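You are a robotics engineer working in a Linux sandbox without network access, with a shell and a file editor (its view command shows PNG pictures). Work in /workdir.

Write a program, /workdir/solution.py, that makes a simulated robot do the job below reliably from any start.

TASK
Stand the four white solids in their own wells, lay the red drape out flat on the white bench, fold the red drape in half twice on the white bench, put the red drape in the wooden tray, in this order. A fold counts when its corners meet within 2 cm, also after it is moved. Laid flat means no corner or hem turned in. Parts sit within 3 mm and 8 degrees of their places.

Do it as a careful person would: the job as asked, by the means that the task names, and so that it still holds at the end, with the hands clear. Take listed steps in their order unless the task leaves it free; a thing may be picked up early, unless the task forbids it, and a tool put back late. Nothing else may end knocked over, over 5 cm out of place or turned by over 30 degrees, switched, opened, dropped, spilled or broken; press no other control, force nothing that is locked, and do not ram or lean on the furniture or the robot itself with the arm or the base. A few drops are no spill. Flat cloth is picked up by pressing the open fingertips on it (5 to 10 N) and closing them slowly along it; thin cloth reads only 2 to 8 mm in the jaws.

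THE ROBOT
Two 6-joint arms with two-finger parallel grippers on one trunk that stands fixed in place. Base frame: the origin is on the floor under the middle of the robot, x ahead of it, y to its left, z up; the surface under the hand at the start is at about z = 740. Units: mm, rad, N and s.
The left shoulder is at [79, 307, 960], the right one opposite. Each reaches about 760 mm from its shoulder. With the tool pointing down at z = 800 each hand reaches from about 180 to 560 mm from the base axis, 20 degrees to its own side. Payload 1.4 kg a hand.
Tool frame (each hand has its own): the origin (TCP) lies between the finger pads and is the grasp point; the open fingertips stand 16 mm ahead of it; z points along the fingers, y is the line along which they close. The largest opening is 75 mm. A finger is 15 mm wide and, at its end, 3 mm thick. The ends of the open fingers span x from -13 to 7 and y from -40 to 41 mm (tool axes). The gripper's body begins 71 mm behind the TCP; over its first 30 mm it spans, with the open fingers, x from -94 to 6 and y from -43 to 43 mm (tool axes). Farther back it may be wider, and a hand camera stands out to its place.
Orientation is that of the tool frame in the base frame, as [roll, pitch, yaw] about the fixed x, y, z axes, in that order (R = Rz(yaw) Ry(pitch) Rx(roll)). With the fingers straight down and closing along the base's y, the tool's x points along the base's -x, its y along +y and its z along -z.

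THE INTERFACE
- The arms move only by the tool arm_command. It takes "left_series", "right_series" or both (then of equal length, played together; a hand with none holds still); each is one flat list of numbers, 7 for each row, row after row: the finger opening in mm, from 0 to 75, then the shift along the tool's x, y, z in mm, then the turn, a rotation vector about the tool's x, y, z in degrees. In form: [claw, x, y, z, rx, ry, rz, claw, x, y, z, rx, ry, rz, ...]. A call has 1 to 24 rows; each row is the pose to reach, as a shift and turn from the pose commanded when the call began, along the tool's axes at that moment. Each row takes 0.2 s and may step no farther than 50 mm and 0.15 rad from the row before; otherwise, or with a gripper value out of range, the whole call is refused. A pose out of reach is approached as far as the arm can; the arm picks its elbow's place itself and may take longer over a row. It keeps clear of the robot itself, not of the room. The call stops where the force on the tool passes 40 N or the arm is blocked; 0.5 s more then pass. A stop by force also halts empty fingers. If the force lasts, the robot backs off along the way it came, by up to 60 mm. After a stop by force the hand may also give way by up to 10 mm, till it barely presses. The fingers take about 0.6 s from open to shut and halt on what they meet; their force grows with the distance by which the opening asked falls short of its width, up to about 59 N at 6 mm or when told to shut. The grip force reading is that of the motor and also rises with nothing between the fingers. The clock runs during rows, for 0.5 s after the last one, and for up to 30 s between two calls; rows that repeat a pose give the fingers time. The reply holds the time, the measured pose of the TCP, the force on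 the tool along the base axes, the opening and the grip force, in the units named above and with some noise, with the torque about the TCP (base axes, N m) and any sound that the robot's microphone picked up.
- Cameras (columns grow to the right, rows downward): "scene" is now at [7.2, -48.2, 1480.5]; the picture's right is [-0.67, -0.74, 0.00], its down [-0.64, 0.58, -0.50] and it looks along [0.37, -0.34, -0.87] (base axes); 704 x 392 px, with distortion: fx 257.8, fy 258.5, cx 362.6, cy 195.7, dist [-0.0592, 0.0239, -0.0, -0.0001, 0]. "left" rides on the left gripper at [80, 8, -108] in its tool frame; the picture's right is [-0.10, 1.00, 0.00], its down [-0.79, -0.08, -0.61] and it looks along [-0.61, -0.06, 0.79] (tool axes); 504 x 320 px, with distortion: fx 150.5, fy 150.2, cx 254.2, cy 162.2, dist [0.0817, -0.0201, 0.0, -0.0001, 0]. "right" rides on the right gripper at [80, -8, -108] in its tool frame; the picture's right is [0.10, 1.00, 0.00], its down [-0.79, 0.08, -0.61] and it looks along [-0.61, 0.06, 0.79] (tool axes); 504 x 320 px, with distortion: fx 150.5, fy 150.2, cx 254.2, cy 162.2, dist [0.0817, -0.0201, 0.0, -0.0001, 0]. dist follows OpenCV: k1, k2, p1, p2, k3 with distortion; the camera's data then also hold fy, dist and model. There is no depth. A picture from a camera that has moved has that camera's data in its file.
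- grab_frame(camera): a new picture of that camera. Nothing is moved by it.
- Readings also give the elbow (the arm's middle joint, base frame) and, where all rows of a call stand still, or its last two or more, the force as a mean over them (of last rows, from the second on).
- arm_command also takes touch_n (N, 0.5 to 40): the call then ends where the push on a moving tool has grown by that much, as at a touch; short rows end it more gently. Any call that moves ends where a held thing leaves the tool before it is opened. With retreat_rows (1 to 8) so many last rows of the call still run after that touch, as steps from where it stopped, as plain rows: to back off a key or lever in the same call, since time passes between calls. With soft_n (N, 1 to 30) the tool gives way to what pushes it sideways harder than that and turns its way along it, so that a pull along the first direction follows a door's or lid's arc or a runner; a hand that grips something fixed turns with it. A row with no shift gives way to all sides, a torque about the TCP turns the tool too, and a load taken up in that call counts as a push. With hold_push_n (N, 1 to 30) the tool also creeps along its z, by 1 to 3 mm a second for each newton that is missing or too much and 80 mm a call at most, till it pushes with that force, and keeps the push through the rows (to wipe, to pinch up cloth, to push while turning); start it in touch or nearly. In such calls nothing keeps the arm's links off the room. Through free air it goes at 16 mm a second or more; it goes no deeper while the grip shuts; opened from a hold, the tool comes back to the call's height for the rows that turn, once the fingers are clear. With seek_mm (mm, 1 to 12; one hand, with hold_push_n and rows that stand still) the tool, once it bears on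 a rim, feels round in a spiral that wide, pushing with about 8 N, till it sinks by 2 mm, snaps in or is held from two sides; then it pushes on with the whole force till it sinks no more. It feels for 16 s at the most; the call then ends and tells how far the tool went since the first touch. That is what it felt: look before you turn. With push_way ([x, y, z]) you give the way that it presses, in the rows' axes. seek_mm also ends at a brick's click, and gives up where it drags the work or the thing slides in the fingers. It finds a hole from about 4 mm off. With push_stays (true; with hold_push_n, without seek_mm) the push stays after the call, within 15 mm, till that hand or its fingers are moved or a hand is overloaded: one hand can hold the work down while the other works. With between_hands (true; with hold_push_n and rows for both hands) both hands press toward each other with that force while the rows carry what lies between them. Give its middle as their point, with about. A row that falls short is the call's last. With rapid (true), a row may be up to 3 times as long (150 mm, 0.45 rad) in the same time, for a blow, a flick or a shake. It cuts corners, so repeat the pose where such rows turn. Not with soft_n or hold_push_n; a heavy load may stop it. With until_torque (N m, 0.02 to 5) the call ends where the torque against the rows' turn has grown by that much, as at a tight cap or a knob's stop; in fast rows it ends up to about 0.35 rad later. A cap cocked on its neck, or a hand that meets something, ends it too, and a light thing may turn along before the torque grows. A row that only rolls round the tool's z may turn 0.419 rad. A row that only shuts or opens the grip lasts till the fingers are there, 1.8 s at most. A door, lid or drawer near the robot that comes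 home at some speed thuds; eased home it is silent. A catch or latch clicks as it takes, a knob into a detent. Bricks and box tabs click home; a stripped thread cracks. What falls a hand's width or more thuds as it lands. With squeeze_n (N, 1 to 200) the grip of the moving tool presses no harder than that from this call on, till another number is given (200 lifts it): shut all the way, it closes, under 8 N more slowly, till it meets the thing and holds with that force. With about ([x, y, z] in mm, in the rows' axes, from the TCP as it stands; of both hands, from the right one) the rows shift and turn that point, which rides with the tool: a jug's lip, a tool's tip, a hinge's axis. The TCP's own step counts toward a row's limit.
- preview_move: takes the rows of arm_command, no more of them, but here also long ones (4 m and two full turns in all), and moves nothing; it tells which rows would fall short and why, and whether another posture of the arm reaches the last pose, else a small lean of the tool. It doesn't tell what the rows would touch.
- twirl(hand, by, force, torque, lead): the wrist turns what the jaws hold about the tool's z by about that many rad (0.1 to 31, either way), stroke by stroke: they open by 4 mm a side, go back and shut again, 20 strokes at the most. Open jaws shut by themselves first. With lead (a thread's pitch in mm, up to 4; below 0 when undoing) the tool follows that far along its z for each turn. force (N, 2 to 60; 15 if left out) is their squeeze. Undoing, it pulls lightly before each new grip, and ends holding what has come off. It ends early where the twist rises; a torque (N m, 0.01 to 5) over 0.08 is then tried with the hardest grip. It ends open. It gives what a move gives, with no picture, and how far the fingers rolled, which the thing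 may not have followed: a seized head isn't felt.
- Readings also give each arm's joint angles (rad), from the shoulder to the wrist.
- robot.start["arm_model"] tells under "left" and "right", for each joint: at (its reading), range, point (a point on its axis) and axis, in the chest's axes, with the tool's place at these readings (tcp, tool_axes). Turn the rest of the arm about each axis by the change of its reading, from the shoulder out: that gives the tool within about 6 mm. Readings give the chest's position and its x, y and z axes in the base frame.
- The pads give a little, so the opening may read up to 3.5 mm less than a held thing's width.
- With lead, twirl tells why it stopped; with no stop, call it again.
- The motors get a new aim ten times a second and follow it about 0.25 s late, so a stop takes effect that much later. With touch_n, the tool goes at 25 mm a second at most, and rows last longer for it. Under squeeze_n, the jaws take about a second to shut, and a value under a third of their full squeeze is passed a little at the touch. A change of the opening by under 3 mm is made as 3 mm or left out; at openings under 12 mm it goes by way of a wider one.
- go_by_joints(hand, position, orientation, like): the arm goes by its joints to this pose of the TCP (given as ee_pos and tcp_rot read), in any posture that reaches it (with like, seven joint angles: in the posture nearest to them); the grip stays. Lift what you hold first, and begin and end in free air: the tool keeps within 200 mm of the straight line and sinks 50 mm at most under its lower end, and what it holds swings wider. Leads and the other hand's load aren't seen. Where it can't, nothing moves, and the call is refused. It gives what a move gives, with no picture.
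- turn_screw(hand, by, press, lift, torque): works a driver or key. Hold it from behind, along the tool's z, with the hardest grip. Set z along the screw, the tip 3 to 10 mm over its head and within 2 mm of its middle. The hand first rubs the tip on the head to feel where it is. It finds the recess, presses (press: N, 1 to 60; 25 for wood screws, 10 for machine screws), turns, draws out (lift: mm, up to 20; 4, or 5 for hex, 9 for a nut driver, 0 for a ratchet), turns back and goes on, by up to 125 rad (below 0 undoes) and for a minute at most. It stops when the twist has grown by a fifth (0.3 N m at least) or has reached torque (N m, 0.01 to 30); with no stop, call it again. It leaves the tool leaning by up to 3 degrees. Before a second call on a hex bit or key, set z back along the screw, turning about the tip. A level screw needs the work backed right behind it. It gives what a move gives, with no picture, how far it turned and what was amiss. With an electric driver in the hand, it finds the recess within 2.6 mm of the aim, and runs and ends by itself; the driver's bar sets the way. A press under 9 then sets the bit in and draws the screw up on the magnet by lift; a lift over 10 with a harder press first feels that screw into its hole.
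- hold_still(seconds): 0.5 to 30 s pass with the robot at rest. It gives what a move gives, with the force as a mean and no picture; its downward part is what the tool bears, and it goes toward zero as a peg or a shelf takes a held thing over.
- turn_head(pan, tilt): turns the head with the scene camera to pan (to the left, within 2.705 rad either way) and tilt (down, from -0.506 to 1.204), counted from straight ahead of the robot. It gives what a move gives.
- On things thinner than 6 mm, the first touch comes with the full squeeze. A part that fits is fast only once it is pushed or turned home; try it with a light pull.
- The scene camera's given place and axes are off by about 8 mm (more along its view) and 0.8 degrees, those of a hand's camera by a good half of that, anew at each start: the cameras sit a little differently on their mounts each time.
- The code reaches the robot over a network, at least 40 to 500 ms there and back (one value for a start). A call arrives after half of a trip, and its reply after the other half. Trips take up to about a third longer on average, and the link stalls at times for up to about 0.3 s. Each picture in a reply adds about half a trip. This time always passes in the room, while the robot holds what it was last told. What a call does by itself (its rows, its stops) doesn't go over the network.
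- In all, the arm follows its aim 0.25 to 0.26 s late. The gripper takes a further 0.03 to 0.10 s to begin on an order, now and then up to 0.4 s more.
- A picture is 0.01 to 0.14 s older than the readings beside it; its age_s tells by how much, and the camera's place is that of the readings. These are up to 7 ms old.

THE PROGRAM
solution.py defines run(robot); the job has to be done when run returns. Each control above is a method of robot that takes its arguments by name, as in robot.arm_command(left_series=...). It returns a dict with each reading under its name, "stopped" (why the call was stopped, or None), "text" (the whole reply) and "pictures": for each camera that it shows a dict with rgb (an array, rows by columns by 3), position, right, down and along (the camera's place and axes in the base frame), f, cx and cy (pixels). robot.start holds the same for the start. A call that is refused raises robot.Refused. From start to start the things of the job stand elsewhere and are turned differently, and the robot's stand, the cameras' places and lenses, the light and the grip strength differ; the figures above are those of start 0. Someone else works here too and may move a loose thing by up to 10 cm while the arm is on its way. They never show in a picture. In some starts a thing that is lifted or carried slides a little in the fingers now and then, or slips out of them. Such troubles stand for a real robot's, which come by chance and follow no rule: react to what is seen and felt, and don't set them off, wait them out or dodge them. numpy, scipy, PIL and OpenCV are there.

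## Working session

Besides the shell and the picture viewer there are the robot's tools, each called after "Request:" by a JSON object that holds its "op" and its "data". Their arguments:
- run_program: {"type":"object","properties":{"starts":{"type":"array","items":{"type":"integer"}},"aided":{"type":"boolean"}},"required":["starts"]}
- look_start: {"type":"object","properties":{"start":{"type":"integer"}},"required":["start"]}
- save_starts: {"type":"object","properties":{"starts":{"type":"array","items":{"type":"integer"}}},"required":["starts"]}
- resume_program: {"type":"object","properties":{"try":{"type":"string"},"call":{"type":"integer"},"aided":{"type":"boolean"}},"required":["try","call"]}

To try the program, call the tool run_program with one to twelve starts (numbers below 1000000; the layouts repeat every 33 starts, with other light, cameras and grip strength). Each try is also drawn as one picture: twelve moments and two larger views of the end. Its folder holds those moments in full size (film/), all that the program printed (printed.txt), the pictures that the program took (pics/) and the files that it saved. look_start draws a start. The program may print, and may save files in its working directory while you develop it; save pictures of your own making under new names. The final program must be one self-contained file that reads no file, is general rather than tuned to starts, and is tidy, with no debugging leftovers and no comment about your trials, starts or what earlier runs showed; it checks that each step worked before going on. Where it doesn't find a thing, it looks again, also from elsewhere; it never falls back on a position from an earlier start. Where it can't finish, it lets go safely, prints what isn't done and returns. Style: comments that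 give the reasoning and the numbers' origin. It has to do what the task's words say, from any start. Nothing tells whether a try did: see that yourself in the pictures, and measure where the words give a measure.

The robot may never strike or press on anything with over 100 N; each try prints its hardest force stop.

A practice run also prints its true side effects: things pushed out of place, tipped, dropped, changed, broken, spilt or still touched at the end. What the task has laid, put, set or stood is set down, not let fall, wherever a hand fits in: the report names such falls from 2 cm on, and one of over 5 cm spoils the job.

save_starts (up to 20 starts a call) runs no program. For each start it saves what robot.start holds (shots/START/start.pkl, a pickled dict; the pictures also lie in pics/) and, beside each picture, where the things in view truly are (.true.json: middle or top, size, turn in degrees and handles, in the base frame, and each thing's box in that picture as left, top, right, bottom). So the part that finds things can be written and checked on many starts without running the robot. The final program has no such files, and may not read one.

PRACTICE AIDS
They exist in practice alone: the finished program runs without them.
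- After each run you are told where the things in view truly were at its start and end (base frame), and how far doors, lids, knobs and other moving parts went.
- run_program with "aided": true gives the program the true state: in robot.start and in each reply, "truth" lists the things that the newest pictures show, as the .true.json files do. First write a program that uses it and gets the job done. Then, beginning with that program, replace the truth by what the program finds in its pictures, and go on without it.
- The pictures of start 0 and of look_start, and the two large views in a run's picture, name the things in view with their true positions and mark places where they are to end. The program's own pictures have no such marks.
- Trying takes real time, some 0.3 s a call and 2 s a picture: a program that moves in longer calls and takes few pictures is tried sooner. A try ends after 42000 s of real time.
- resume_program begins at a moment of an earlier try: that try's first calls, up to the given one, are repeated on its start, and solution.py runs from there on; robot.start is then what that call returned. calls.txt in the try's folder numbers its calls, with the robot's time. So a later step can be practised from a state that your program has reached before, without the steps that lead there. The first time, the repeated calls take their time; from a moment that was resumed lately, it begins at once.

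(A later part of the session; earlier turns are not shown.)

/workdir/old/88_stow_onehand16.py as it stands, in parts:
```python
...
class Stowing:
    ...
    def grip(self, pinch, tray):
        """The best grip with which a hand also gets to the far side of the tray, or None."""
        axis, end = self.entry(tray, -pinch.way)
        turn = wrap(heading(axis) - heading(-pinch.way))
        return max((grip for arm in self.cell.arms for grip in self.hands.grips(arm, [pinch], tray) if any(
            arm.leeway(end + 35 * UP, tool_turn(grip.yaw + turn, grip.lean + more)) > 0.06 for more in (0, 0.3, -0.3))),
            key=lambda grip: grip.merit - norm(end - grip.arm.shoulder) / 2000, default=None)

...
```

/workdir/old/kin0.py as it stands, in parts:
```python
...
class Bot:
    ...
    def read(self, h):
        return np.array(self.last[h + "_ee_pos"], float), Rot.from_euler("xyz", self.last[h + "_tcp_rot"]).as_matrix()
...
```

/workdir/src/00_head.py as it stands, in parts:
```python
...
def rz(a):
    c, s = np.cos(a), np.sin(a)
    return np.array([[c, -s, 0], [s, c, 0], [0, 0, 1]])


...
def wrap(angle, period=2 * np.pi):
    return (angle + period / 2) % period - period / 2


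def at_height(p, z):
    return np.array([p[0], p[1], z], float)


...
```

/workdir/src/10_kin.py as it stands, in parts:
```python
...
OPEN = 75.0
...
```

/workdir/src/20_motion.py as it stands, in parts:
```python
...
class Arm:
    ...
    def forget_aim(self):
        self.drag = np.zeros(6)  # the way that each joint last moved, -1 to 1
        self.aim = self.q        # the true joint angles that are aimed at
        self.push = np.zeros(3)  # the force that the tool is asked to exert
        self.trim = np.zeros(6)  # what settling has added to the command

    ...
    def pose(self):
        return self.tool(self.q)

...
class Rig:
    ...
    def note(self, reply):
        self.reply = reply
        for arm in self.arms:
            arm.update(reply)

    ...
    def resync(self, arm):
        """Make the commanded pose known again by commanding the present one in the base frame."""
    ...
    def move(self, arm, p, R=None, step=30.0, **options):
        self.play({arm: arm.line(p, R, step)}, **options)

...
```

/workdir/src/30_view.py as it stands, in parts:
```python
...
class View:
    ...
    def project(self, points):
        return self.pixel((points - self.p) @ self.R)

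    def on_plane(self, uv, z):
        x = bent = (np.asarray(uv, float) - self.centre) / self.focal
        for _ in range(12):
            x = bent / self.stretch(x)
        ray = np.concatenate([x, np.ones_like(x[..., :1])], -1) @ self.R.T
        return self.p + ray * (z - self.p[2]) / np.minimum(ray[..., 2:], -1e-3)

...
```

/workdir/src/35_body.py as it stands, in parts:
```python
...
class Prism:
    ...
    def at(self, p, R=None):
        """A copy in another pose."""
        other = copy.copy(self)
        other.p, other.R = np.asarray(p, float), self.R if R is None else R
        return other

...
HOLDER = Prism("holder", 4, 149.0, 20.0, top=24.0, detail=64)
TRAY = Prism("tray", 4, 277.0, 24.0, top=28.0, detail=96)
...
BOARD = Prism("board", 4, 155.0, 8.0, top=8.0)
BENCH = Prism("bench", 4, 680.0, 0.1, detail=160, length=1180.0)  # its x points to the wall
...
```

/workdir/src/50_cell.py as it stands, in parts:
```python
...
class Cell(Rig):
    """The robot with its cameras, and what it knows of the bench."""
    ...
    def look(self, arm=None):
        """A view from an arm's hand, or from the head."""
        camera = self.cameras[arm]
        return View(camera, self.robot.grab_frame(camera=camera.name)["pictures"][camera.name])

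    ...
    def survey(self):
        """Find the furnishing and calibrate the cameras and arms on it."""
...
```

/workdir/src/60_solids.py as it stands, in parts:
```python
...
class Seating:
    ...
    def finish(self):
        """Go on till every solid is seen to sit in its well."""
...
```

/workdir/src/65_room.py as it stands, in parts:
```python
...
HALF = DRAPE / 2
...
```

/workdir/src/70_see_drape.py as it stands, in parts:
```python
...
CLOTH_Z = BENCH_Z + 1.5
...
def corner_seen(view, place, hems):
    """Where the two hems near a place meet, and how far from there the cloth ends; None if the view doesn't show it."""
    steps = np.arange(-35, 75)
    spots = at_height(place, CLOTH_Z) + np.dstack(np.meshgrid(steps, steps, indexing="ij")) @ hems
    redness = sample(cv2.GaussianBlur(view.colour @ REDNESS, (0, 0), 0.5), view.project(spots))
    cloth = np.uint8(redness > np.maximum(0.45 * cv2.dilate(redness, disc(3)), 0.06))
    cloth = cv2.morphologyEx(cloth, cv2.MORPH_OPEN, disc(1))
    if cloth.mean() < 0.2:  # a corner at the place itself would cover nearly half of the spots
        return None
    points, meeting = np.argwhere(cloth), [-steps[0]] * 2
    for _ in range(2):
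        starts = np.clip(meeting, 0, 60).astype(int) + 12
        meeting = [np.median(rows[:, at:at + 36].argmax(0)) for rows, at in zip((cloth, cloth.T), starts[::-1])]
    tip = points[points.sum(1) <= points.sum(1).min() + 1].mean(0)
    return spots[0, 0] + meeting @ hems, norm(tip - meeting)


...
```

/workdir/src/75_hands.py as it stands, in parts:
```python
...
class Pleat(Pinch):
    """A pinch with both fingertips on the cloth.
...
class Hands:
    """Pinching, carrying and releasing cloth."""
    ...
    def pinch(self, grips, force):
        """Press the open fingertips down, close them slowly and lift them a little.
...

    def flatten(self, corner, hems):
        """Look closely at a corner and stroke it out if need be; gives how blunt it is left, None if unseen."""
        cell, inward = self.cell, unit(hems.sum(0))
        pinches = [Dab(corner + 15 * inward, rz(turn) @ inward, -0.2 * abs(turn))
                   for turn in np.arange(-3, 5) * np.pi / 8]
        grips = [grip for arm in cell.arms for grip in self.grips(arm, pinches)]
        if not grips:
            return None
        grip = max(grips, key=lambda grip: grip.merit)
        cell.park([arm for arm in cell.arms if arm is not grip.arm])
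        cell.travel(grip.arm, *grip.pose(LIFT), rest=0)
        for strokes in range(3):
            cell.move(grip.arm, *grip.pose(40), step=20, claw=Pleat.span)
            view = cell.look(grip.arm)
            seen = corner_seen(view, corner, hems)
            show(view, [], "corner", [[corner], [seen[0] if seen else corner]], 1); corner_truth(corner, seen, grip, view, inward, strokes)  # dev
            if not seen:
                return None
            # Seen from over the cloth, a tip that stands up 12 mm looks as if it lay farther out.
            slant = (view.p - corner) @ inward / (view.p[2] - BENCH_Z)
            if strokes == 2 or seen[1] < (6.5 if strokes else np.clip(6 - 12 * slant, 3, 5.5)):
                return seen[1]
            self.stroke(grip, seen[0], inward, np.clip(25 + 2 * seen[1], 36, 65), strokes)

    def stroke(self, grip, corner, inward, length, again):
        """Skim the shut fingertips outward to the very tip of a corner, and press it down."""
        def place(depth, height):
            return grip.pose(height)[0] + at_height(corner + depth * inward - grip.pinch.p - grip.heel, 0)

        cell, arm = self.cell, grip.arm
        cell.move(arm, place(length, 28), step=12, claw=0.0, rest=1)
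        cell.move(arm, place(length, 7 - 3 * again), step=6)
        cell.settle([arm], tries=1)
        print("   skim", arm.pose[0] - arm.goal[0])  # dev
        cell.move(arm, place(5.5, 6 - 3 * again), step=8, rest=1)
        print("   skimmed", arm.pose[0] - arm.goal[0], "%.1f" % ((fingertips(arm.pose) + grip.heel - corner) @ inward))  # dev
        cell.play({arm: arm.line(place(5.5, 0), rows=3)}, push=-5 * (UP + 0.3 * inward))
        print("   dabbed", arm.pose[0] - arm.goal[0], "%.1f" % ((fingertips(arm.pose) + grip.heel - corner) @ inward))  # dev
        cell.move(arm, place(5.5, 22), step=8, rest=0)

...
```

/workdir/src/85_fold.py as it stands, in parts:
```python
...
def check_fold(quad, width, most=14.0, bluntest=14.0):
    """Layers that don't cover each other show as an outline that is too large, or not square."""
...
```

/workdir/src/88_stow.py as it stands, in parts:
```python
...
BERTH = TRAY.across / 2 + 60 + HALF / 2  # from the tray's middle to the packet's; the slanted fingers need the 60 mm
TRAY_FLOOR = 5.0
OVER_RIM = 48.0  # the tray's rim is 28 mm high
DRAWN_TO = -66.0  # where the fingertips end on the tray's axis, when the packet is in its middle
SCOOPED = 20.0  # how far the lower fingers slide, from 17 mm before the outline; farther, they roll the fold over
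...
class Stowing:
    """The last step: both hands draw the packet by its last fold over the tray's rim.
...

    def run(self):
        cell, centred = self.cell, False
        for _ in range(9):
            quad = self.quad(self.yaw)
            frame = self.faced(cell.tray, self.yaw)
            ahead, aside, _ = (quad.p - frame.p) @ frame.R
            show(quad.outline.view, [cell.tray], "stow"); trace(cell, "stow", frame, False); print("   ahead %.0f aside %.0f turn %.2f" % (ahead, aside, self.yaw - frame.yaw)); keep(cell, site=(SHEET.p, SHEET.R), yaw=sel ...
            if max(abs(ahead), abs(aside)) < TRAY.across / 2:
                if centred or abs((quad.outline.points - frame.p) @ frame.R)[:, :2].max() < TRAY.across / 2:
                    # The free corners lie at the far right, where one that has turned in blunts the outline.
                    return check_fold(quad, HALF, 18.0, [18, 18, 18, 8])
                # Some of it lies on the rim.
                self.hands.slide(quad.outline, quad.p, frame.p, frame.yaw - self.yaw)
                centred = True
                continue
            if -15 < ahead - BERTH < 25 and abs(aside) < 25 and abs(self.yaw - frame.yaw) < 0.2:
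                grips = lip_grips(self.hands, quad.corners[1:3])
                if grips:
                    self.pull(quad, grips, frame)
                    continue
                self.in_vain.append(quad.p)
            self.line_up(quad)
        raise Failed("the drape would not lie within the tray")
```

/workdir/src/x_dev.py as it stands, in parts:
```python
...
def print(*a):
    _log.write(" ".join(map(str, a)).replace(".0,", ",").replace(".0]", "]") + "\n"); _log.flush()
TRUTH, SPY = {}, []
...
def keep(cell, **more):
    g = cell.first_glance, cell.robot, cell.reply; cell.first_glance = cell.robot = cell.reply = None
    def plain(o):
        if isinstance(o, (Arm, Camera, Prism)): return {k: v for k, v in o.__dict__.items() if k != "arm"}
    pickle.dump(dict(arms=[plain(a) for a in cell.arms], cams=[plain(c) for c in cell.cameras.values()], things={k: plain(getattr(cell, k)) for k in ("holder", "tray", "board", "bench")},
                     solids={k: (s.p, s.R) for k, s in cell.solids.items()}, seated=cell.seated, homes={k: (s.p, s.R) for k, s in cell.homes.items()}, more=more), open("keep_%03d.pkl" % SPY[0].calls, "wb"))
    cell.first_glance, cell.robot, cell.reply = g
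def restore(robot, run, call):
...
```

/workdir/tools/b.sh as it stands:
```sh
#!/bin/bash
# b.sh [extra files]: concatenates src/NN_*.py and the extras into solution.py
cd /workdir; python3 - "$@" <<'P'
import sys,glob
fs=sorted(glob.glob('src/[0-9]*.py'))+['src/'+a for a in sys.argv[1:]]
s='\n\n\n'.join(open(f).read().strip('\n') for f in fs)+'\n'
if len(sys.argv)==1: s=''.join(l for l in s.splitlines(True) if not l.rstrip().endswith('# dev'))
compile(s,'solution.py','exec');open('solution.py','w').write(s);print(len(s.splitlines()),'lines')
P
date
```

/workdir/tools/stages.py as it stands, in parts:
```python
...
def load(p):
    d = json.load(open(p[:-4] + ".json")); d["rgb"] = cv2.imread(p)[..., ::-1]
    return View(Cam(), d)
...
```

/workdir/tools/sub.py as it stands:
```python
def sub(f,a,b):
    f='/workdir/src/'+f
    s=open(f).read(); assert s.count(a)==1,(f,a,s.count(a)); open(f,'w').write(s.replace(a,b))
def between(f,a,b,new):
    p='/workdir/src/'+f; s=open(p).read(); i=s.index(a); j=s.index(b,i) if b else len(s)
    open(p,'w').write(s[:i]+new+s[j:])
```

```bash
cd /workdir; sed -n 135,215p src/50_cell.py; grep -n "TRAY\b.*=\|TRAY_WALL\|^HOLDER\|^BOARD\|^LIFT" src/[0-4]*.py; cat shots/0/pics/*scene.true.json | head -c 2500; cat tools/dry.py | head -40; sed -n 505,526p runs/176_start220/calls.txt
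```

```text
                    and arm.leeway(p, R) > 0.1):
                poses.append((p, R))
                if len(poses) == 5 * count:
                    break
        return spread_out(arm, poses, count)

    def inspect(self, arm, target, nearest, count):
        """Views of target from several sides."""
        views = []
        self.park([other for other in self.arms if other is not arm])
        for pose in self.viewpoints(arm, target, nearest, count):
            try:
                self.travel(arm, *pose, claw=OPEN, rest=3)
            except Stopped as trouble:
                print(f"Looking from where the {arm.hand} arm stopped: {trouble}")
            views.append(self.look(arm))
        return views

    def overview(self):
        """Scene views, with the head turned if need be, till holder, tray and board are found."""
        pan, tilt = self.robot.start["head pan, tilt"]
        views, things = [], [None] * 3
        for turn in (0.0, 0.45, -0.45):
            if turn:
                self.note(self.robot.turn_head(pan=pan + turn, tilt=tilt))
            views.append(self.look())
            things = [old or new for old, new in zip(things, find_furnishing(views[-1]))]
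            if all(things):
                self.holder, self.tray, self.board = things
                return views
        raise Failed("the holder, the tray and the parts board are not all to be seen")

    def survey(self):
        """Find the furnishing and calibrate the cameras and arms on it."""
        self.park(self.arms)
        views = self.overview()
        self.holder = with_wells_turned_right(self.holder, views)
        # The board and the tray stand toward the bench's two ends, along its front.
        back = heading(self.board.p - self.tray.p) - np.pi / 2
        self.bench = find_bench(views, (self.board.p + self.tray.p) / 2 + 190 * level(back),
                                back + np.radians(np.arange(-22, 22)))
        for arm in self.arms:
            arm.wall = self.bench.R[:, 0], self.bench.R[:, 0] @ self.bench.p + self.bench.across / 2
        for arm in (self.right, self.left):
            targets = sorted([(self.holder.p, 230), (self.tray.p, 340)],
                             key=lambda target: norm(target[0] - arm.shoulder))
            for target, count in zip(targets, (5, 4)):
                views += self.inspect(arm, *target, count)
        calibrate(views, [self.holder, self.tray])
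        self.bench = find_bench(views, self.bench.p, self.bench.yaw + np.radians([-1, 0, 1]))
        self.first_glance = self.glance()

    def refind(self, thing, view, hiding=()):
        """Take the holder's or the tray's pose from a view, if that shows it."""
        seated = [self.solids[name] for name in self.seated]
        found = refind_wood(thing, view, seated + list(hiding))
        if found:
            self.note_moved(thing, found)
        return bool(found)

    def note_moved(self, thing, to):
        for name in self.seated if thing is self.holder else ():
            self.solids[name] = self.solids[name].within(thing.p, thing.R).carried_by(to.p, to.R)
        thing.p, thing.R = to.p, to.R

    def glance(self):
        """A view from the head with the arms out of the way; notes what has been moved."""
        self.park(self.arms)
        view = self.look()
        for arm in self.arms:
            view.mask_arm(arm)
        self.heap = find_heap(view)
        for thing in (self.holder, self.tray):
            found = refind_wood(thing, view, [self.solids[name] for name in self.seated])
            if found and norm(found.p - thing.p) > 12:
                self.note_moved(thing, found)
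        return view

    def neighbours(self, thing):
        """What stays where it is when the holder or the tray is shifted."""
        return [other for other in self.obstacles(but=thing) if thing.gap(at_height(other.p, thing.p[2])) > 0]
src/20_motion.py:13:LIFT = 95.0  # how far a hand comes straight down and goes straight up
src/35_body.py:131:HOLDER = Prism("holder", 4, 149.0, 20.0, top=24.0, detail=64)
src/35_body.py:132:TRAY = Prism("tray", 4, 277.0, 24.0, top=28.0, detail=96)
src/35_body.py:133:TRAY_WALL = Prism("wall", 4, 5.0, 24.0, length=277.0)
src/35_body.py:134:BOARD = Prism("board", 4, 155.0, 8.0, top=8.0)
{"time_s": 0.0, "things": [{"name": "wooden holder", "centre": [661.0, -84.0, 752.0], "size": [150.0, 150.0, 24.0], "yaw": -14.0, "tilt": 0, "foot_top_z": [740.0, 764.0], "box": [219, 150, 275, 201]}, {"name": "white cube", "centre": [446.0, 107.0, 770.0], "size": [44.0, 44.0, 44.0], "yaw": -65.0, "tilt": 0, "foot_top_z": [748.0, 792.0], "box": [208, 241, 237, 265]}, {"name": "white cylinder", "centre": [517.0, 72.0, 783.0], "size": [48.0, 48.0, 70.0], "yaw": -159.0, "tilt": 0, "foot_top_z": [748.0, 818.0], "box": [206, 215, 233, 239]}, {"name": "white six-sided prism", "centre": [587.0, 165.0, 779.0], "size": [51.0, 44.0, 62.0], "yaw": -21.0, "tilt": 0, "foot_top_z": [748.0, 810.0], "box": [168, 220, 195, 242]}, {"name": "white ball", "centre": [507.0, 202.0, 774.0], "size": [48.0, 48.0, 48.0], "yaw": -136.0, "tilt": 0, "foot_top_z": [750.0, 798.0], "box": [172, 250, 193, 268]}, {"name": "red drape", "centre": [317.0, -185.0, 758.0], "corners": [[332.0, -60.0, 741.0], [200.0, -230.0, 741.0], [332.0, -317.0, 741.0], [420.0, -201.0, 752.0]], "top_z": 809.0, "own_corners": [[366.0, -192.0, 741.0], [332.0, -60.0, 741.0], [288.0, -206.0, 748.0], [332.0, -317.0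, 741.0]], "lies_open": 0.23, "box": [295, 197, 370, 260]}, {"name": "white bench", "top": [450.0, -252.0, 740.0], "size": [1180.0, 680.0], "yaw": 45.0}, {"name": "parts board", "centre": [504.0, 144.0, 747.0], "size": [160.0, 150.0, 14.0], "yaw": -136.0, "tilt": 0, "foot_top_z": [740.0, 754.0], "box": [171, 224, 241, 278]}, {"name": "wooden tray", "centre": [86.0, -474.0, 754.0], "size": [280.0, 280.0, 28.0], "yaw": -145.0, "tilt": 0, "foot_top_z": [740.0, 768.0], "box": [404, 175, 499, 270]}]}exec(open('/workdir/tools/states.py').read())
# dry run with a robot that does what it is told
def trace(*a,**k): pass
keep=sides=drape=corner_truth=trace
class Fake:
    class Refused(Exception): pass
def dry(c,view):
    view.camera=c.cameras[None]
    def follow(tracks):
        for arm,t in tracks.items(): arm.told=t[-1][:2]; arm.claw=t[-1][2]; arm.read=forward(arm.hand,arm.aim-arm.offset); arm.width=max(arm.claw,2)
    c.follow=follow; c.look=lambda arm=None:view; c.glance=lambda:view
for run,call in (('151_start2',None),('151_start16',None)):
    f=dict(spreads([run[:3]]))[run][0]; c,s,v,T=state(run,f); dry(c,v); s.lay_anew(Quad(Outline(v),0)); say('lay ok',[fingertips(a.goal) for a in c.arms])
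c,s,v,T=state('151_start2','/workdir/runs/151_start2/dbg_117_spread.pkl'); dry(c,v); s.run(); F=Folding(s.hands,s.site)
for step in (F.first,lambda:F.finish(0.)):
    try: step()
    except Failed as e: say(e)
j=Job.__new__(Job); j.cell=c; j.done=4; j.seating=Seating(c); c.shift=lambda t,g,least=0:(say('shift',g.p-c.homes[t.name].p),c.note_moved(t,g)); t=time.time(); j.put_back(c.tray); say(time.time()-t)
505 997.2 s arm_command
506 997.9 s arm_command
507 998.0 s grab_frame
508 1003.6 s arm_command
509 1006.6 s arm_command
510 1008.2 s arm_command
511 1008.3 s grab_frame
512 1008.4 s grab_frame
513 1009.9 s arm_command
514 1011.0 s arm_command
515 1012.0 s arm_command
516 1013.6 s arm_command
517 1015.4 s arm_command
518 1023.0 s arm_command
519 1024.4 s arm_command
520 1029.7 s arm_command
521 1031.3 s arm_command
522 1035.3 s arm_command
523 1040.7 s arm_command
524 1043.0 s arm_command
525 1043.1 s grab_frame
526 1043.3 s grab_frame
```

```bash
cd /workdir/tools; python3 - <<'E'
from sub import sub
sub('70_see_drape.py', "    spots = at_height(place, CLOTH_Z) + np.dstack(np.meshgrid(steps, steps, indexing=\"ij\")) @ hems", "    spots = place + np.dstack(np.meshgrid(steps, steps, indexing=\"ij\")) @ hems")
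sub('75_hands.py', '''    def flatten(self, corner, hems):
        """Look closely at a corner and stroke it out if need be; gives how blunt it is left, None if unseen."""''',
'''    def flatten(self, corner, hems, anyway=False):
        """Look closely at a corner and stroke it out if need be; gives how blunt it is left, None if unseen."""''')
sub('75_hands.py', '''            cell.move(grip.arm, *grip.pose(40), step=20, claw=Pleat.span)
            view = cell.look(grip.arm)
            seen = corner_seen''', '''            cell.move(grip.arm, *grip.pose(40 + corner[2] - CLOTH_Z), step=20, claw=Pleat.span)
            view = cell.look(grip.arm)
            seen = corner_seen''')
sub('75_hands.py', "            if strokes == 2 or seen[1] < (6.5 if strokes else np.clip(6 - 12 * slant, 3, 5.5)):", "            if strokes == 2 or seen[1] < (6.5 if strokes else np.clip(6 - 12 * slant, 3, 5.5) * (not anyway)):")
sub('75_hands.py', "            return grip.pose(height)[0] + at_height(corner + depth * inward - grip.pinch.p - grip.heel, 0)",
 "            shift = at_height(corner + depth * inward - grip.pinch.p - grip.heel, corner[2] - CLOTH_Z)\n            return grip.pose(height)[0] + shift")
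sub('88_stow.py', '''                    # The free corners lie at the far right, where one that has turned in blunts the outline.
                    return check_fold(quad, HALF, 18.0, [18, 18, 18, 8])
''', '''                    return self.finish(quad)
''')
sub('88_stow.py', '''    def run(self):
        cell, centred''', '''    def finish(self, quad):
        """The free corners lie at the far right. The top one often curls up, which the outline hardly shows."""
        view = quad.outline.view
        corner = view.on_plane(view.project(quad.corners[3]), CLOTH_Z + TRAY_FLOOR)
        self.hands.flatten(corner, -quad.out[[3, 2]], anyway=True)
        check_fold(self.quad(self.yaw), HALF, 18.0, [18, 18, 18, 8])

    def run(self):
        cell, centred''')
E
cd ..; cat > src/x_end.py <<'E'


def truth_overview(cell):
    views = [cell.look()]
    def of(shape, n):
        t = TRUTH[n]; return shape.at([*t["centre"][:2], shape.p[2]], rz(np.radians(t["yaw"])))
    cell.holder, cell.tray, cell.board = of(HOLDER, "wooden holder"), of(TRAY, "wooden tray"), of(BOARD, "parts board")
    return views
def state(cell, tag):
    cell.look(); o = np.array(TRUTH["red drape"]["own_corners"], float)
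    print("STATE", tag, o.astype(int).tolist(), "3D %.0f xy %.0f" % (cdist(o, o).max(), cdist(o[:, :2], o[:, :2]).max()))
def main(robot):
    global T0
    T0 = time.time()
    exec(open("/workdir/tools/exp.py").read(), dict(globals(), robot=robot))
E
cat > tools/exp.py <<'E'
st = pickle.load(open("/workdir/shots/220/start.pkl", "rb"))
now = robot.hold_still(seconds=0.5)
robot.start = st
cell = Cell(robot); cell.note(now)
for a in cell.arms: cell.resync(a); a.forget_aim(); a.claw = OPEN
cell.overview = lambda: truth_overview(cell)
cell.look(); b = TRUTH["white bench"]
import builtins
G = Cell.survey.__globals__
G["find_bench"] = lambda *a: BENCH.at([*b["top"][:2], BENCH.p[2]], rz(wrap(np.radians(b["yaw"]) - np.pi / 2, np.pi)))
state(cell, "begin")
cell.survey(); keep(cell)
print("bench", cell.bench.p, cell.bench.yaw, b)
stow = Stowing(Hands(cell), 0.0)
for k in range(2):
    quad = stow.quad(stow.yaw)
    try: stow.finish(quad)
    except Failed as e: print("FAILED", e)
    state(cell, "after")
E
tools/b.sh x_dev.py x_end.py; python3 tools/names.py; grep -n "def wrap" -A4 src/*.py; grep -n "def __init__" -A22 src/20_motion.py | head -70
```

```text
3546 lines
undefined again in drape
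unused ['START', 'inframe', 'restore', 'state', 'truth_overview', 'unseated', 'variant']
src/00_head.py:69:def wrap(angle, period=2 * np.pi):
src/00_head.py-70-    return (angle + period / 2) % period - period / 2
src/00_head.py-71-
src/00_head.py-72-
src/00_head.py-73-def at_height(p, z):
26:    def __init__(self, hand, reading):
27-        self.hand, self.shoulder = hand, SHOULDER[hand]
28-        self.ahead = inverse(hand, self.shoulder + [300, 0, -100], tool_turn(0))
29-        self.set_error(np.zeros(12))
30-        self.wall = level(0), 1000.0  # the way to the wall behind the bench and its distance, once they are known
31-        self.update(reading)
32-        self.told, self.claw = self.read, OPEN  # the pose that the next rows count from
33-        self.forget_aim()
34-
35-    def forget_aim(self):
36-        self.drag = np.zeros(6)  # the way that each joint last moved, -1 to 1
37-        self.aim = self.q        # the true joint angles that are aimed at
38-        self.push = np.zeros(3)  # the force that the tool is asked to exert
39-        self.trim = np.zeros(6)  # what settling has added to the command
40-
41-    def set_error(self, error):
42-        """Six joint offsets, then a shift and a turn of the whole arm.
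43-
44-        The shift is counted at a tool ahead of the shoulder, where it is least.
45-        """
46-        self.error, self.offset, self.turn = error, error[:6], turn_matrix(error[9:])
47-        read, true = (forward(self.hand, self.ahead + d)[0] for d in (0, self.offset))
48-        self.shift = read + error[6:9] - self.turn @ true
--
166:    def __init__(self, robot):
167-        self.robot = robot
168-        self.left, self.right = self.arms = [Arm(hand, robot.start) for hand in SIDE]
169-        self.reply = robot.start
170-
171-    def note(self, reply):
172-        self.reply = reply
173-        for arm in self.arms:
174-            arm.update(reply)
175-
176-    def play(self, paths, claw=None, push=(0, 0, 0), rest=2):
177-        """Run joint rows ({arm: rows}) while the opening and the push ramp to new values, for all or by arm.
178-
179-        The wrists need two rows of rest to catch up.
180-        """
181-        n = max(len(path) for path in paths.values())
182-        tracks = {arm: [] for arm in paths}
183-        for arm, path in paths.items():
184-            claw0, push0 = arm.claw, arm.push
185-            claw1, push1 = (value[arm] if isinstance(value, dict) else value for value in (claw, push))
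186-            claw1 = claw0 if claw1 is None else claw1
187-            for t, q in zip(np.arange(1, n + 1) / n, spread_over([arm.aim, *path], n)):
188-                pose = arm.order(q, push0 + t * (np.asarray(push1) - push0))
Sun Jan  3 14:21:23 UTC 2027
```

Request:
{"op": "save_starts", "data": {"starts": [220,216,212]}}

```text
shots/220: start.pkl, pics/000_scene.true.json, pics/000_right.true.json, pics/000_left.true.json
shots/216: start.pkl, pics/000_scene.true.json, pics/000_right.true.json, pics/000_left.true.json
shots/212: start.pkl, pics/000_scene.true.json, pics/000_right.true.json, pics/000_left.true.json
```

Request:
{"op": "resume_program", "data": {"try": "176_start220", "call": 525, "aided": true}}

```text
start 220: the program ran to its end; ended at 1046 s after 6 calls; force stops 0; side effects: drape tray was pushed out of place; picture: runs/178_start220/film.png
truly, at the start (base frame, mm): wooden holder middle [509.0, 374.0, 752.0], turned 46.0 degrees; white cube middle [259.0, 423.0, 770.0], turned -74.0 degrees; white cylinder middle [346.0, 413.0, 783.0], turned -16.0 degrees; white six-sided prism middle [316.0, 492.0, 779.0], turned 1.0 degrees; white ball middle [216.0, 537.0, 772.0], turned 27.0 degrees; red drape middle [343.0, 108.0, 761.0], its own corners [[361.0, 133.0, 741.0], [255.0, 196.0, 741.0], [350.0, 43.0, 741.0], [438.0, 59.0, 741.0]], 20% lying open; white bench top [496.0, 140.0, 740.0], turned 90.0 degrees; drape tray top [378.0, -130.0, 745.0], turned -105.0 degrees; parts board middle [286.0, 475.0, 747.0], turned -74.0 degrees; wooden tray middle [378.0, -130.0, 754.0], turned -105.0 degrees
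truly, at the end (base frame, mm): wooden holder middle [507.0, 374.0, 752.0], turned 45.0 degrees; white cube middle [507.0, 320.0, 770.0], turned 47.0 degrees; white cylinder middle [453.0, 374.0, 783.0], turned -26.0 degrees; white six-sided prism middle [506.0, 427.0, 779.0], turned -15.0 degrees; white ball middle [561.0, 374.0, 781.0], turned -124.0 degrees; red drape middle [362.0, -187.0, 748.0], its own corners [[450.0, -287.0, 749.0], [439.0, -277.0, 762.0], [452.0, -285.0, 746.0], [450.0, -285.0, 748.0]], 26% lying open; white bench top [496.0, 140.0, 740.0], turned 90.0 degrees; drape tray top [353.0, -175.0, 745.0], turned -90.0 degrees; parts board middle [286.0, 475.0, 747.0], turned -74.0 degrees
```

```bash
cd /workdir; cat runs/178_start220/log.txt; cut -c1-400 runs/178_start220/texts.txt
```

```text
STATE begin [[450, -287, 749], [439, -277, 762], [452, -285, 746], [450, -285, 748]] 3D 22 xy 15
Traceback (most recent call last):
  File "solution.py", line 3450, in run
    try: main(Spy(robot))
         ~~~~^^^^^^^^^^^^
  File "solution.py", line 3546, in main
    exec(open("/workdir/tools/exp.py").read(), dict(globals(), robot=robot))
    ~~~~^^^^^^^^^^^^^^^^^^^^^^^^^^^^^^^^^^^^^^^^^^^^^^^^^^^^^^^^^^^^^^^^^^^^
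  File "<string>", line 12, in <module>
  File "solution.py", line 1321, in survey
    views = self.overview()
  File "<string>", line 6, in <lambda>
  File "solution.py", line 3538, in truth_overview
    cell.holder, cell.tray, cell.board = of(HOLDER, "wooden holder"), of(TRAY, "wooden tray"), of(BOARD, "parts board")
                                                                      ~~^^^^^^^^^^^^^^^^^^^^^
  File "solution.py", line 3537, in of
    t = TRUTH[n]; return shape.at([*t["centre"][:2], shape.p[2]], rz(np.radians(t["yaw"])))
        ~~~~~^^^
KeyError: 'wooden tray'

real 3 cpu 1
1 hold_still {'stopped': None, 'text': 't: 1044.2\nleft_ee_pos: [-55.0, 492.3, 984.9]\nleft_tcp_rot: [-3.119, 0.063, -1.084]\nleft_contact_force: [-0.2, 0.5, -2.9]\nleft_mean force: [-0.31, 0.31, -1.95]\nleft_wrist_torque: [0.01, 0.08, -0.04]\nleft_width: 26.6\nleft_gripper_force: 0.1\nleft_joint angles: [-2.117, -0.073, 0.0, 1.868, 1.285, 1.545, -0.059]\nleft_elbow: [60.0, 301.0, 1222.9]\nright_e
2 go_by_joints {'stopped': None, 'text': 't: 1045.0\nleft_ee_pos: [-55.3, 492.5, 984.8]\nleft_tcp_rot: [-3.123, 0.065, -1.086]\nleft_contact_force: [0.7, 0.2, -1.0]\nleft_wrist_torque: [0.01, 0.03, -0.06]\nleft_width: 26.6\nleft_gripper_force: 0.0\nleft_joint angles: [-2.117, -0.073, 0.0, 1.868, 1.283, 1.546, -0.059]\nleft_elbow: [60.0, 301.0, 1222.9]\nright_ee_pos: [-30.1, -482.6, 978.3]\nright_t
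3 go_by_joints {'stopped': None, 'text': 't: 1045.8\nleft_ee_pos: [-55.3, 492.5, 984.7]\nleft_tcp_rot: [-3.123, 0.065, -1.086]\nleft_contact_force: [0.5, -0.4, -0.9]\nleft_wrist_torque: [0.0, 0.0, -0.03]\nleft_width: 26.6\nleft_gripper_force: 0.0\nleft_joint angles: [-2.117, -0.072, 0.0, 1.868, 1.283, 1.546, -0.059]\nleft_elbow: [60.0, 301.0, 1222.9]\nright_ee_pos: [-29.9, -483.0, 978.3]\nright_tc
4 grab_frame {'stopped': None, 'text': 'taken'}
5 grab_frame {'stopped': None, 'text': 'taken'}
6 grab_frame {'stopped': None, 'text': 'taken'}
```

```bash
cd /workdir; sed -i 's/t\["centre"\]\[:2\], shape/t.get("centre", t.get("top"))[:2], shape/; s/of(TRAY, "wooden tray")/of(TRAY, "drape tray")/' src/x_end.py; sed -i 's/^cell.look(); b = TRUTH\["white bench"\]/TRUTH.update({"white bench": dict(top=[496,140,740], yaw=90), "parts board": dict(centre=[286,475,747], yaw=-74), "wooden holder": dict(centre=[507,374,752], yaw=45), "drape tray": dict(top=[353,-175,745], yaw=-90)}); b = TRUTH["white bench"]/' tools/exp.py; tools/b.sh x_dev.py x_end.py; cat tools/exp.py; grep -n "def at" -A6 src/35_body.py
```

```text
3546 lines
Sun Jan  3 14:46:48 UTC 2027
st = pickle.load(open("/workdir/shots/220/start.pkl", "rb"))
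now = robot.hold_still(seconds=0.5)
robot.start = st
cell = Cell(robot); cell.note(now)
for a in cell.arms: cell.resync(a); a.forget_aim(); a.claw = OPEN
cell.overview = lambda: truth_overview(cell)
TRUTH.update({"white bench": dict(top=[496,140,740], yaw=90), "parts board": dict(centre=[286,475,747], yaw=-74), "wooden holder": dict(centre=[507,374,752], yaw=45), "drape tray": dict(top=[353,-175,745], yaw=-90)}); b = TRUTH["white bench"]
import builtins
G = Cell.survey.__globals__
G["find_bench"] = lambda *a: BENCH.at([*b["top"][:2], BENCH.p[2]], rz(wrap(np.radians(b["yaw"]) - np.pi / 2, np.pi)))
state(cell, "begin")
cell.survey(); keep(cell)
print("bench", cell.bench.p, cell.bench.yaw, b)
stow = Stowing(Hands(cell), 0.0)
for k in range(2):
    quad = stow.quad(stow.yaw)
    try: stow.finish(quad)
    except Failed as e: print("FAILED", e)
    state(cell, "after")
40:    def at(self, p, R=None):
41-        """A copy in another pose."""
42-        other = copy.copy(self)
43-        other.p, other.R = np.asarray(p, float), self.R if R is None else R
44-        return other
45-
46-    def place(self, points):
```

Request:
{"op": "resume_program", "data": {"try": "176_start220", "call": 525, "aided": true}}

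```text
start 220: the program ran to its end; ended at 1178 s after 80 calls; force stops 0; side effects: drape tray was pushed out of place; picture: runs/179_start220/film.png
truly, at the start (base frame, mm): wooden holder middle [509.0, 374.0, 752.0], turned 46.0 degrees; white cube middle [259.0, 423.0, 770.0], turned -74.0 degrees; white cylinder middle [346.0, 413.0, 783.0], turned -16.0 degrees; white six-sided prism middle [316.0, 492.0, 779.0], turned 1.0 degrees; white ball middle [216.0, 537.0, 772.0], turned 27.0 degrees; red drape middle [343.0, 108.0, 761.0], its own corners [[361.0, 133.0, 741.0], [255.0, 196.0, 741.0], [350.0, 43.0, 741.0], [438.0, 59.0, 741.0]], 20% lying open; white bench top [496.0, 140.0, 740.0], turned 90.0 degrees; drape tray top [378.0, -130.0, 745.0], turned -105.0 degrees; parts board middle [286.0, 475.0, 747.0], turned -74.0 degrees; wooden tray middle [378.0, -130.0, 754.0], turned -105.0 degrees
truly, at the end (base frame, mm): wooden holder middle [507.0, 374.0, 752.0], turned 45.0 degrees; white cube middle [507.0, 320.0, 770.0], turned 47.0 degrees; white cylinder middle [453.0, 374.0, 783.0], turned -26.0 degrees; white six-sided prism middle [506.0, 427.0, 779.0], turned -15.0 degrees; white ball middle [561.0, 374.0, 781.0], turned -124.0 degrees; red drape middle [376.0, -207.0, 748.0], its own corners [[462.0, -310.0, 748.0], [458.0, -307.0, 761.0], [463.0, -307.0, 746.0], [462.0, -307.0, 747.0]], 26% lying open; white bench top [496.0, 140.0, 740.0], turned 90.0 degrees; drape tray top [354.0, -178.0, 745.0], turned -90.0 degrees; parts board middle [286.0, 475.0, 747.0], turned -74.0 degrees
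```

```bash
cd /workdir; cat runs/179_start220/log.txt; ls runs/179_start220; python3 - <<'E'
import cv2, glob, numpy as np
T=[cv2.resize(cv2.imread(p),None,fx=1.5,fy=1.5) for p in sorted(glob.glob("runs/179_start220/dbg_*corner.jpg"))]
T+= [T[0]*0]*(len(T)%2)
cv2.imwrite("v/h.png",np.vstack([np.hstack(T[i:i+2]) for i in range(0,len(T),2)]))
E
```

```text
STATE begin [[450, -287, 749], [439, -277, 762], [452, -285, 746], [450, -285, 748]] 3D 22 xy 15
   refind holder 0.74 vs truth [1.5 0.4 2.1] tilt 0/0
   refind tray 0.91 vs truth [-0.4  1.7  2.6] tilt 0/0
bench [496. 140. 740.] 0.0 {'top': [496, 140, 740], 'yaw': 90}
   refind holder 0.74 vs truth [1.6 0.5 2.1] tilt 0/0
   refind tray 0.91 vs truth [-0.5  1.8  2.7] tilt 0/0
   quad [ 367.2 -183.6] len [198.2 198.  184.5 201. ] blunt [ 4.7  1.6 -0.8  1.3] waves [1.3 8.6 3.5 1.6] area 0.252
CORNER 0 right [ 450. -287.] lean 0 turn 0 slant 0.04 blunt 2.6 off [ 4. -0.] own 0 z 9 sides 19 2 in 3.0 call 52
   skim [-0.3  0.9 -1.8]
   skimmed [ 0.5 -1.6 -0.7] 3.9
   dabbed [ 1.5 -1.9  3.3] 3.0
CORNER 1 right [ 450. -287.] lean 0 turn 0 slant 0.02 blunt 3.3 off [ 3. -2.] own 3 z 7 sides 3 1 in 3.8 call 60
   refind holder 0.74 vs truth [1.6 0.5 2.1] tilt 0/0
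   refind tray 0.91 vs truth [-0.4  1.7  2.6] tilt 0/0
   quad [ 367.5 -185.7] len [198.5 200.6 187.5 205.6] blunt [6.3 2.  0.5 3.4] waves [0.9 8.1 2.5 1.7] area 0.255
RESULT fold2 17 z [ 8. 21.  6.  7.] top 27.0 open 0.26 call 63 real 97
   check 9
The fold's sides are off by 9 mm, its corners by [6. 2. 0. 3.] mm.
STATE after [[451, -289, 748], [445, -286, 761], [452, -286, 746], [451, -286, 747]] 3D 17 xy 7
   refind holder 0.74 vs truth [1.7 0.6 2.1] tilt 0/0
   refind tray 0.91 vs truth [-0.4  1.7  2.6] tilt 0/0
   quad [ 367.5 -185.7] len [198.  199.9 188.2 205.6] blunt [5.7 1.7 0.5 3.8] waves [1.  8.  2.3 1.7] area 0.255
CORNER 0 right [ 451. -292.] lean 0 turn 0 slant 0.03 blunt 3.3 off [2. 3.] own 0 z 8 sides 14 3 in 1.9 call 68
   skim [-1.5  0.5 -0.8]
   skimmed [-1.8  0.   0.2] 6.8
   dabbed [-0.9 -0.6  4. ] 5.7
CORNER 1 right [ 451. -292.] lean 0 turn 0 slant 0.03 blunt 4.8 off [ 15. -17.] own 1 z 21 sides 15 13 in 7.1 call 76
   refind holder 0.74 vs truth [1.6 0.5 2.1] tilt 0/0
   refind tray 0.90 vs truth [-0.7  1.8  2.8] tilt 0/0
   quad [ 381.3 -205.7] len [197.6 201.9 188.9 206.3] blunt [7.3 1.6 1.4 1.5] waves [1.2 7.2 2.7 1.7] area 0.257
RESULT fold2 16 z [ 8. 21.  6.  7.] top 25.0 open 0.26 call 79 real 139
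   check 10
The fold's sides are off by 10 mm, its corners by [7. 2. 1. 2.] mm.
STATE after [[462, -310, 748], [458, -307, 761], [463, -307, 746], [462, -307, 747]] 3D 16 xy 5
real 139 cpu 6
calls.txt
dbg_052_corner.jpg
dbg_052_corner.pkl
dbg_060_corner.jpg
dbg_060_corner.pkl
dbg_068_corner.jpg
dbg_068_corner.pkl
dbg_076_corner.jpg
dbg_076_corner.pkl
film
film.png
keep_048.pkl
log.txt
pics
printed.txt
solution.py
texts.txt
```

View /workdir/v/h.png

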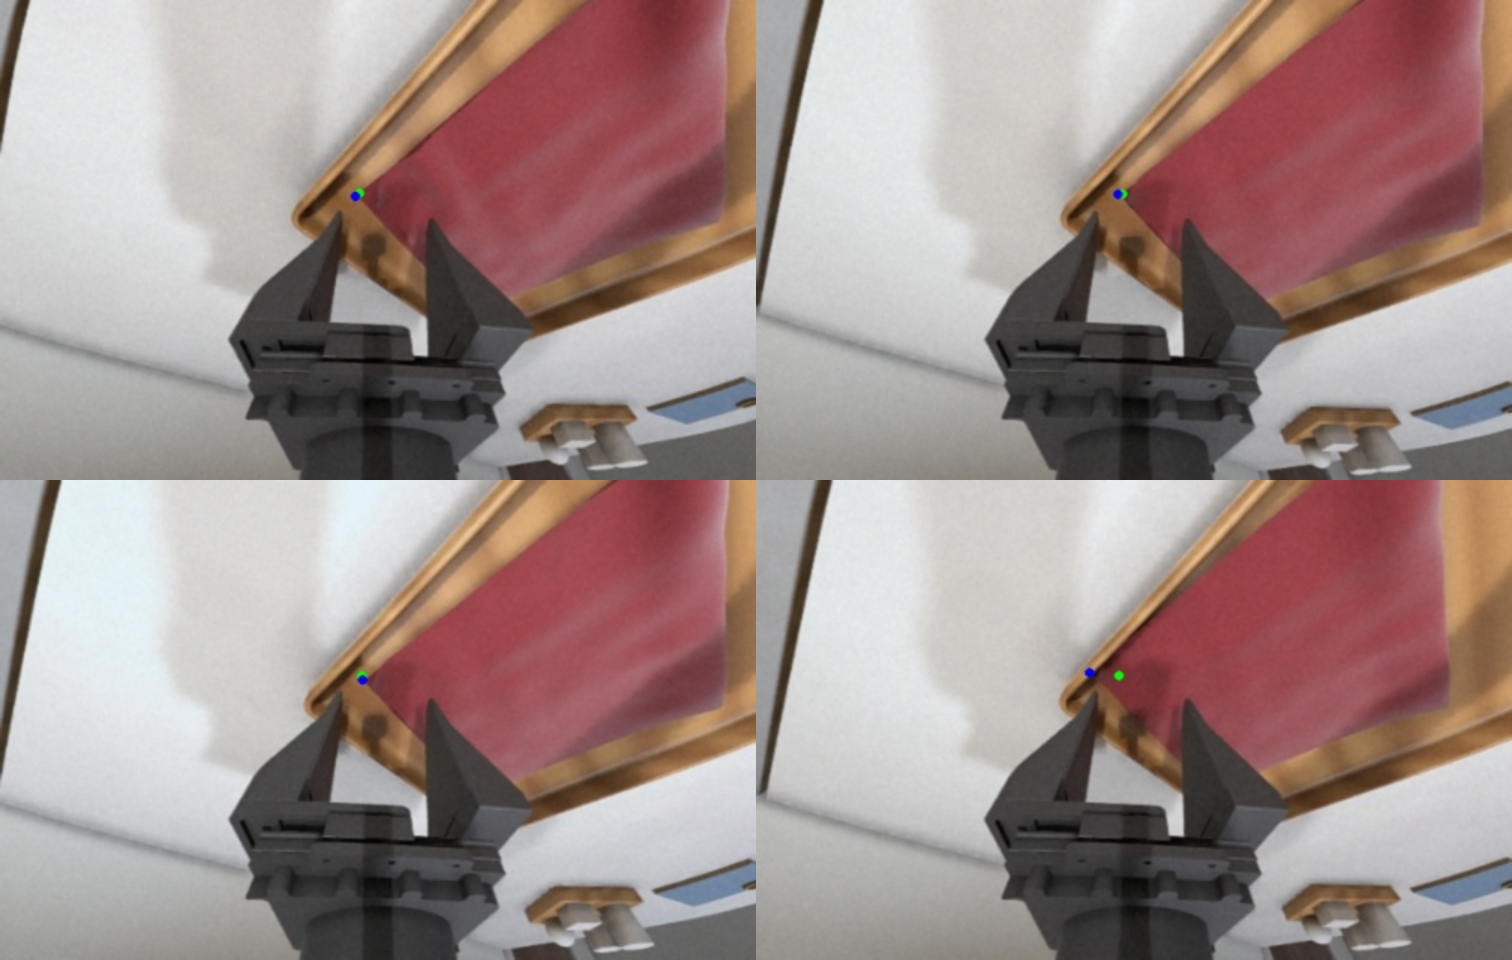

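```bash
cd /workdir/tools; python3 - <<'E'
from sub import sub
sub('88_stow.py', "CLOTH_Z + TRAY_FLOOR)", "CLOTH_Z + TRAY_FLOOR + LOWER_LAYERS)")
sub('88_stow.py', "TRAY_FLOOR = 5.0\n", "TRAY_FLOOR = 5.0\nLOWER_LAYERS = 3.5  # three layers are so thick; fingertips that skim lower drag the whole packet along\n")
sub('75_hands.py', "place(5.5, 22), step=8", "place(5.5, 26), step=9")
E
cd ..; cat > tools/exp.py <<'E'
cell, _ = restore(robot, "179_start220", 48)
cell.note(robot.hold_still(seconds=0.5))
for a in cell.arms: cell.resync(a); a.forget_aim(); a.claw = OPEN
state(cell, "begin")
stow = Stowing(Hands(cell), 0.0)
for k in range(3):
    quad = stow.quad(stow.yaw)
    if k == 2:
        play = cell.play
        def slow(paths, **o):
            play(paths, **o)
            if "push" in o: cell.note(robot.hold_still(seconds=12))
        cell.play = slow
    try: stow.finish(quad)
    except Failed as e: print("FAILED", e)
    state(cell, "after"); print(TRUTH["drape tray"])
E
tools/b.sh x_dev.py x_end.py
```

```text
3547 lines
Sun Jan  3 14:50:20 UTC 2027
```

Request:
{"op": "resume_program", "data": {"try": "176_start220", "call": 525, "aided": true}}

```text
start 220: the program ran to its end; ended at 1129 s after 53 calls; force stops 0; side effects: drape tray was pushed out of place; picture: runs/180_start220/film.png
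truly, at the start (base frame, mm): wooden holder middle [509.0, 374.0, 752.0], turned 46.0 degrees; white cube middle [259.0, 423.0, 770.0], turned -74.0 degrees; white cylinder middle [346.0, 413.0, 783.0], turned -16.0 degrees; white six-sided prism middle [316.0, 492.0, 779.0], turned 1.0 degrees; white ball middle [216.0, 537.0, 772.0], turned 27.0 degrees; red drape middle [343.0, 108.0, 761.0], its own corners [[361.0, 133.0, 741.0], [255.0, 196.0, 741.0], [350.0, 43.0, 741.0], [438.0, 59.0, 741.0]], 20% lying open; white bench top [496.0, 140.0, 740.0], turned 90.0 degrees; drape tray top [378.0, -130.0, 745.0], turned -105.0 degrees; parts board middle [286.0, 475.0, 747.0], turned -74.0 degrees; wooden tray middle [378.0, -130.0, 754.0], turned -105.0 degrees
truly, at the end (base frame, mm): wooden holder middle [507.0, 374.0, 752.0], turned 45.0 degrees; white cube middle [507.0, 320.0, 770.0], turned 47.0 degrees; white cylinder middle [453.0, 374.0, 783.0], turned -26.0 degrees; white six-sided prism middle [506.0, 427.0, 779.0], turned -15.0 degrees; white ball middle [561.0, 374.0, 781.0], turned -124.0 degrees; red drape middle [362.0, -188.0, 748.0], its own corners [[451.0, -289.0, 748.0], [444.0, -282.0, 761.0], [452.0, -286.0, 746.0], [451.0, -286.0, 747.0]], 26% lying open; white bench top [496.0, 140.0, 740.0], turned 90.0 degrees; drape tray top [353.0, -175.0, 745.0], turned -90.0 degrees; parts board middle [286.0, 475.0, 747.0], turned -74.0 degrees
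```

```bash
cd /workdir; grep -v refind $(ls -d runs/18*_start220 | tail -1)/log.txt
```

```text
STATE begin [[450, -287, 749], [439, -277, 762], [452, -285, 746], [450, -285, 748]] 3D 22 xy 15
   quad [ 367.2 -183.5] len [197.5 197.8 184.7 201.1] blunt [ 4.5  1.7 -1.   1.9] waves [1.1 8.8 3.6 1.4] area 0.252
CORNER 0 right [ 449. -286.] lean 0 turn 0 slant 0.03 blunt 2.0 off [ 4. -1.] own 3 z 8 sides 2 2 in 3.1 call 56
   skim [-1.4 -0.2 -1.8]
   skimmed [-0.5 -1.  -0.5] 5.1
   dabbed [ 2.3 -2.  -0.1] 2.4
CORNER 1 right [ 449. -286.] lean 0 turn 0 slant 0.03 blunt 2.9 off [ 4. -1.] own 3 z 7 sides 3 1 in 2.4 call 64
   quad [ 367.4 -184. ] len [198.8 198.9 184.6 201.2] blunt [ 4.8  1.8 -0.7  2.8] waves [1.5 8.7 2.7 2. ] area 0.252
RESULT fold2 17 z [ 8. 21.  6.  7.] top 27.0 open 0.26 call 67 real 27
   check 11
The fold's sides are off by 11 mm, its corners by [ 5.  2. -1.  3.] mm.
STATE after [[451, -288, 748], [444, -281, 761], [452, -285, 746], [451, -285, 747]] 3D 17 xy 10
{'name': 'drape tray', 'top': [353, -175, 745], 'size': [270, 270], 'yaw': -90.0}
   quad [ 367.4 -183.8] len [198.7 198.8 184.3 201.3] blunt [ 5.   1.8 -0.8  2.7] waves [1.2 8.8 3.  2.1] area 0.252
CORNER 0 right [ 448. -286.] lean 0 turn 0 slant 0.03 blunt 3.5 off [ 5. -2.] own 3 z 7 sides 3 1 in 3.9 call 72
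   skim [-2.5  0.8 -0.2]
   skimmed [-2.1  0.   1.3] 6.9
   dabbed [-1.5 -0.9  0.1] 5.8
CORNER 1 right [ 448. -286.] lean 0 turn 0 slant 0.03 blunt 2.0 off [ 4. -1.] own 3 z 7 sides 2 1 in 1.7 call 80
   quad [ 367.7 -183.9] len [197.7 199.3 184.9 201.5] blunt [ 4.8  2.  -0.6  2.7] waves [1.2 9.2 3.  1.8] area 0.252
RESULT fold2 17 z [ 8. 21.  6.  7.] top 27.0 open 0.26 call 83 real 50
   check 11
The fold's sides are off by 11 mm, its corners by [ 5.  2. -1.  3.] mm.
STATE after [[451, -288, 748], [444, -281, 761], [452, -285, 746], [451, -286, 747]] 3D 17 xy 10
{'name': 'drape tray', 'top': [353, -175, 745], 'size': [270, 270], 'yaw': -90.0}
   quad [ 367.6 -184.3] len [197.5 198.7 185.2 200.8] blunt [ 3.4  1.4 -0.6  3. ] waves [2.  9.  2.7 1.8] area 0.252
CORNER 0 right [ 449. -286.] lean 0 turn 0 slant 0.04 blunt 2.9 off [ 4. -1.] own 3 z 7 sides 2 1 in 2.6 call 88
   skim [-1.4  0.7 -0.5]
   skimmed [-2.7 -1.2 -0.5] 6.4
   dabbed [-1.6 -3.  -0.2] 4.2
CORNER 1 right [ 449. -286.] lean 0 turn 0 slant 0.03 blunt 2.2 off [ 3. -1.] own 3 z 7 sides 3 1 in 1.9 call 97
   quad [ 367.8 -185.1] len [198.  198.7 184.8 202.3] blunt [ 4.9  1.4 -1.2  4.1] waves [1.3 9.1 2.3 1.3] area 0.252
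RESULT fold2 17 z [ 8. 21.  6.  7.] top 27.0 open 0.26 call 100 real 133
   check 11
The fold's sides are off by 11 mm, its corners by [ 5.  1. -1.  4.] mm.
STATE after [[451, -289, 748], [444, -282, 761], [452, -286, 746], [451, -286, 747]] 3D 17 xy 10
{'name': 'drape tray', 'top': [353, -175, 745], 'size': [270, 270], 'yaw': -90.0}
real 134 cpu 2
```

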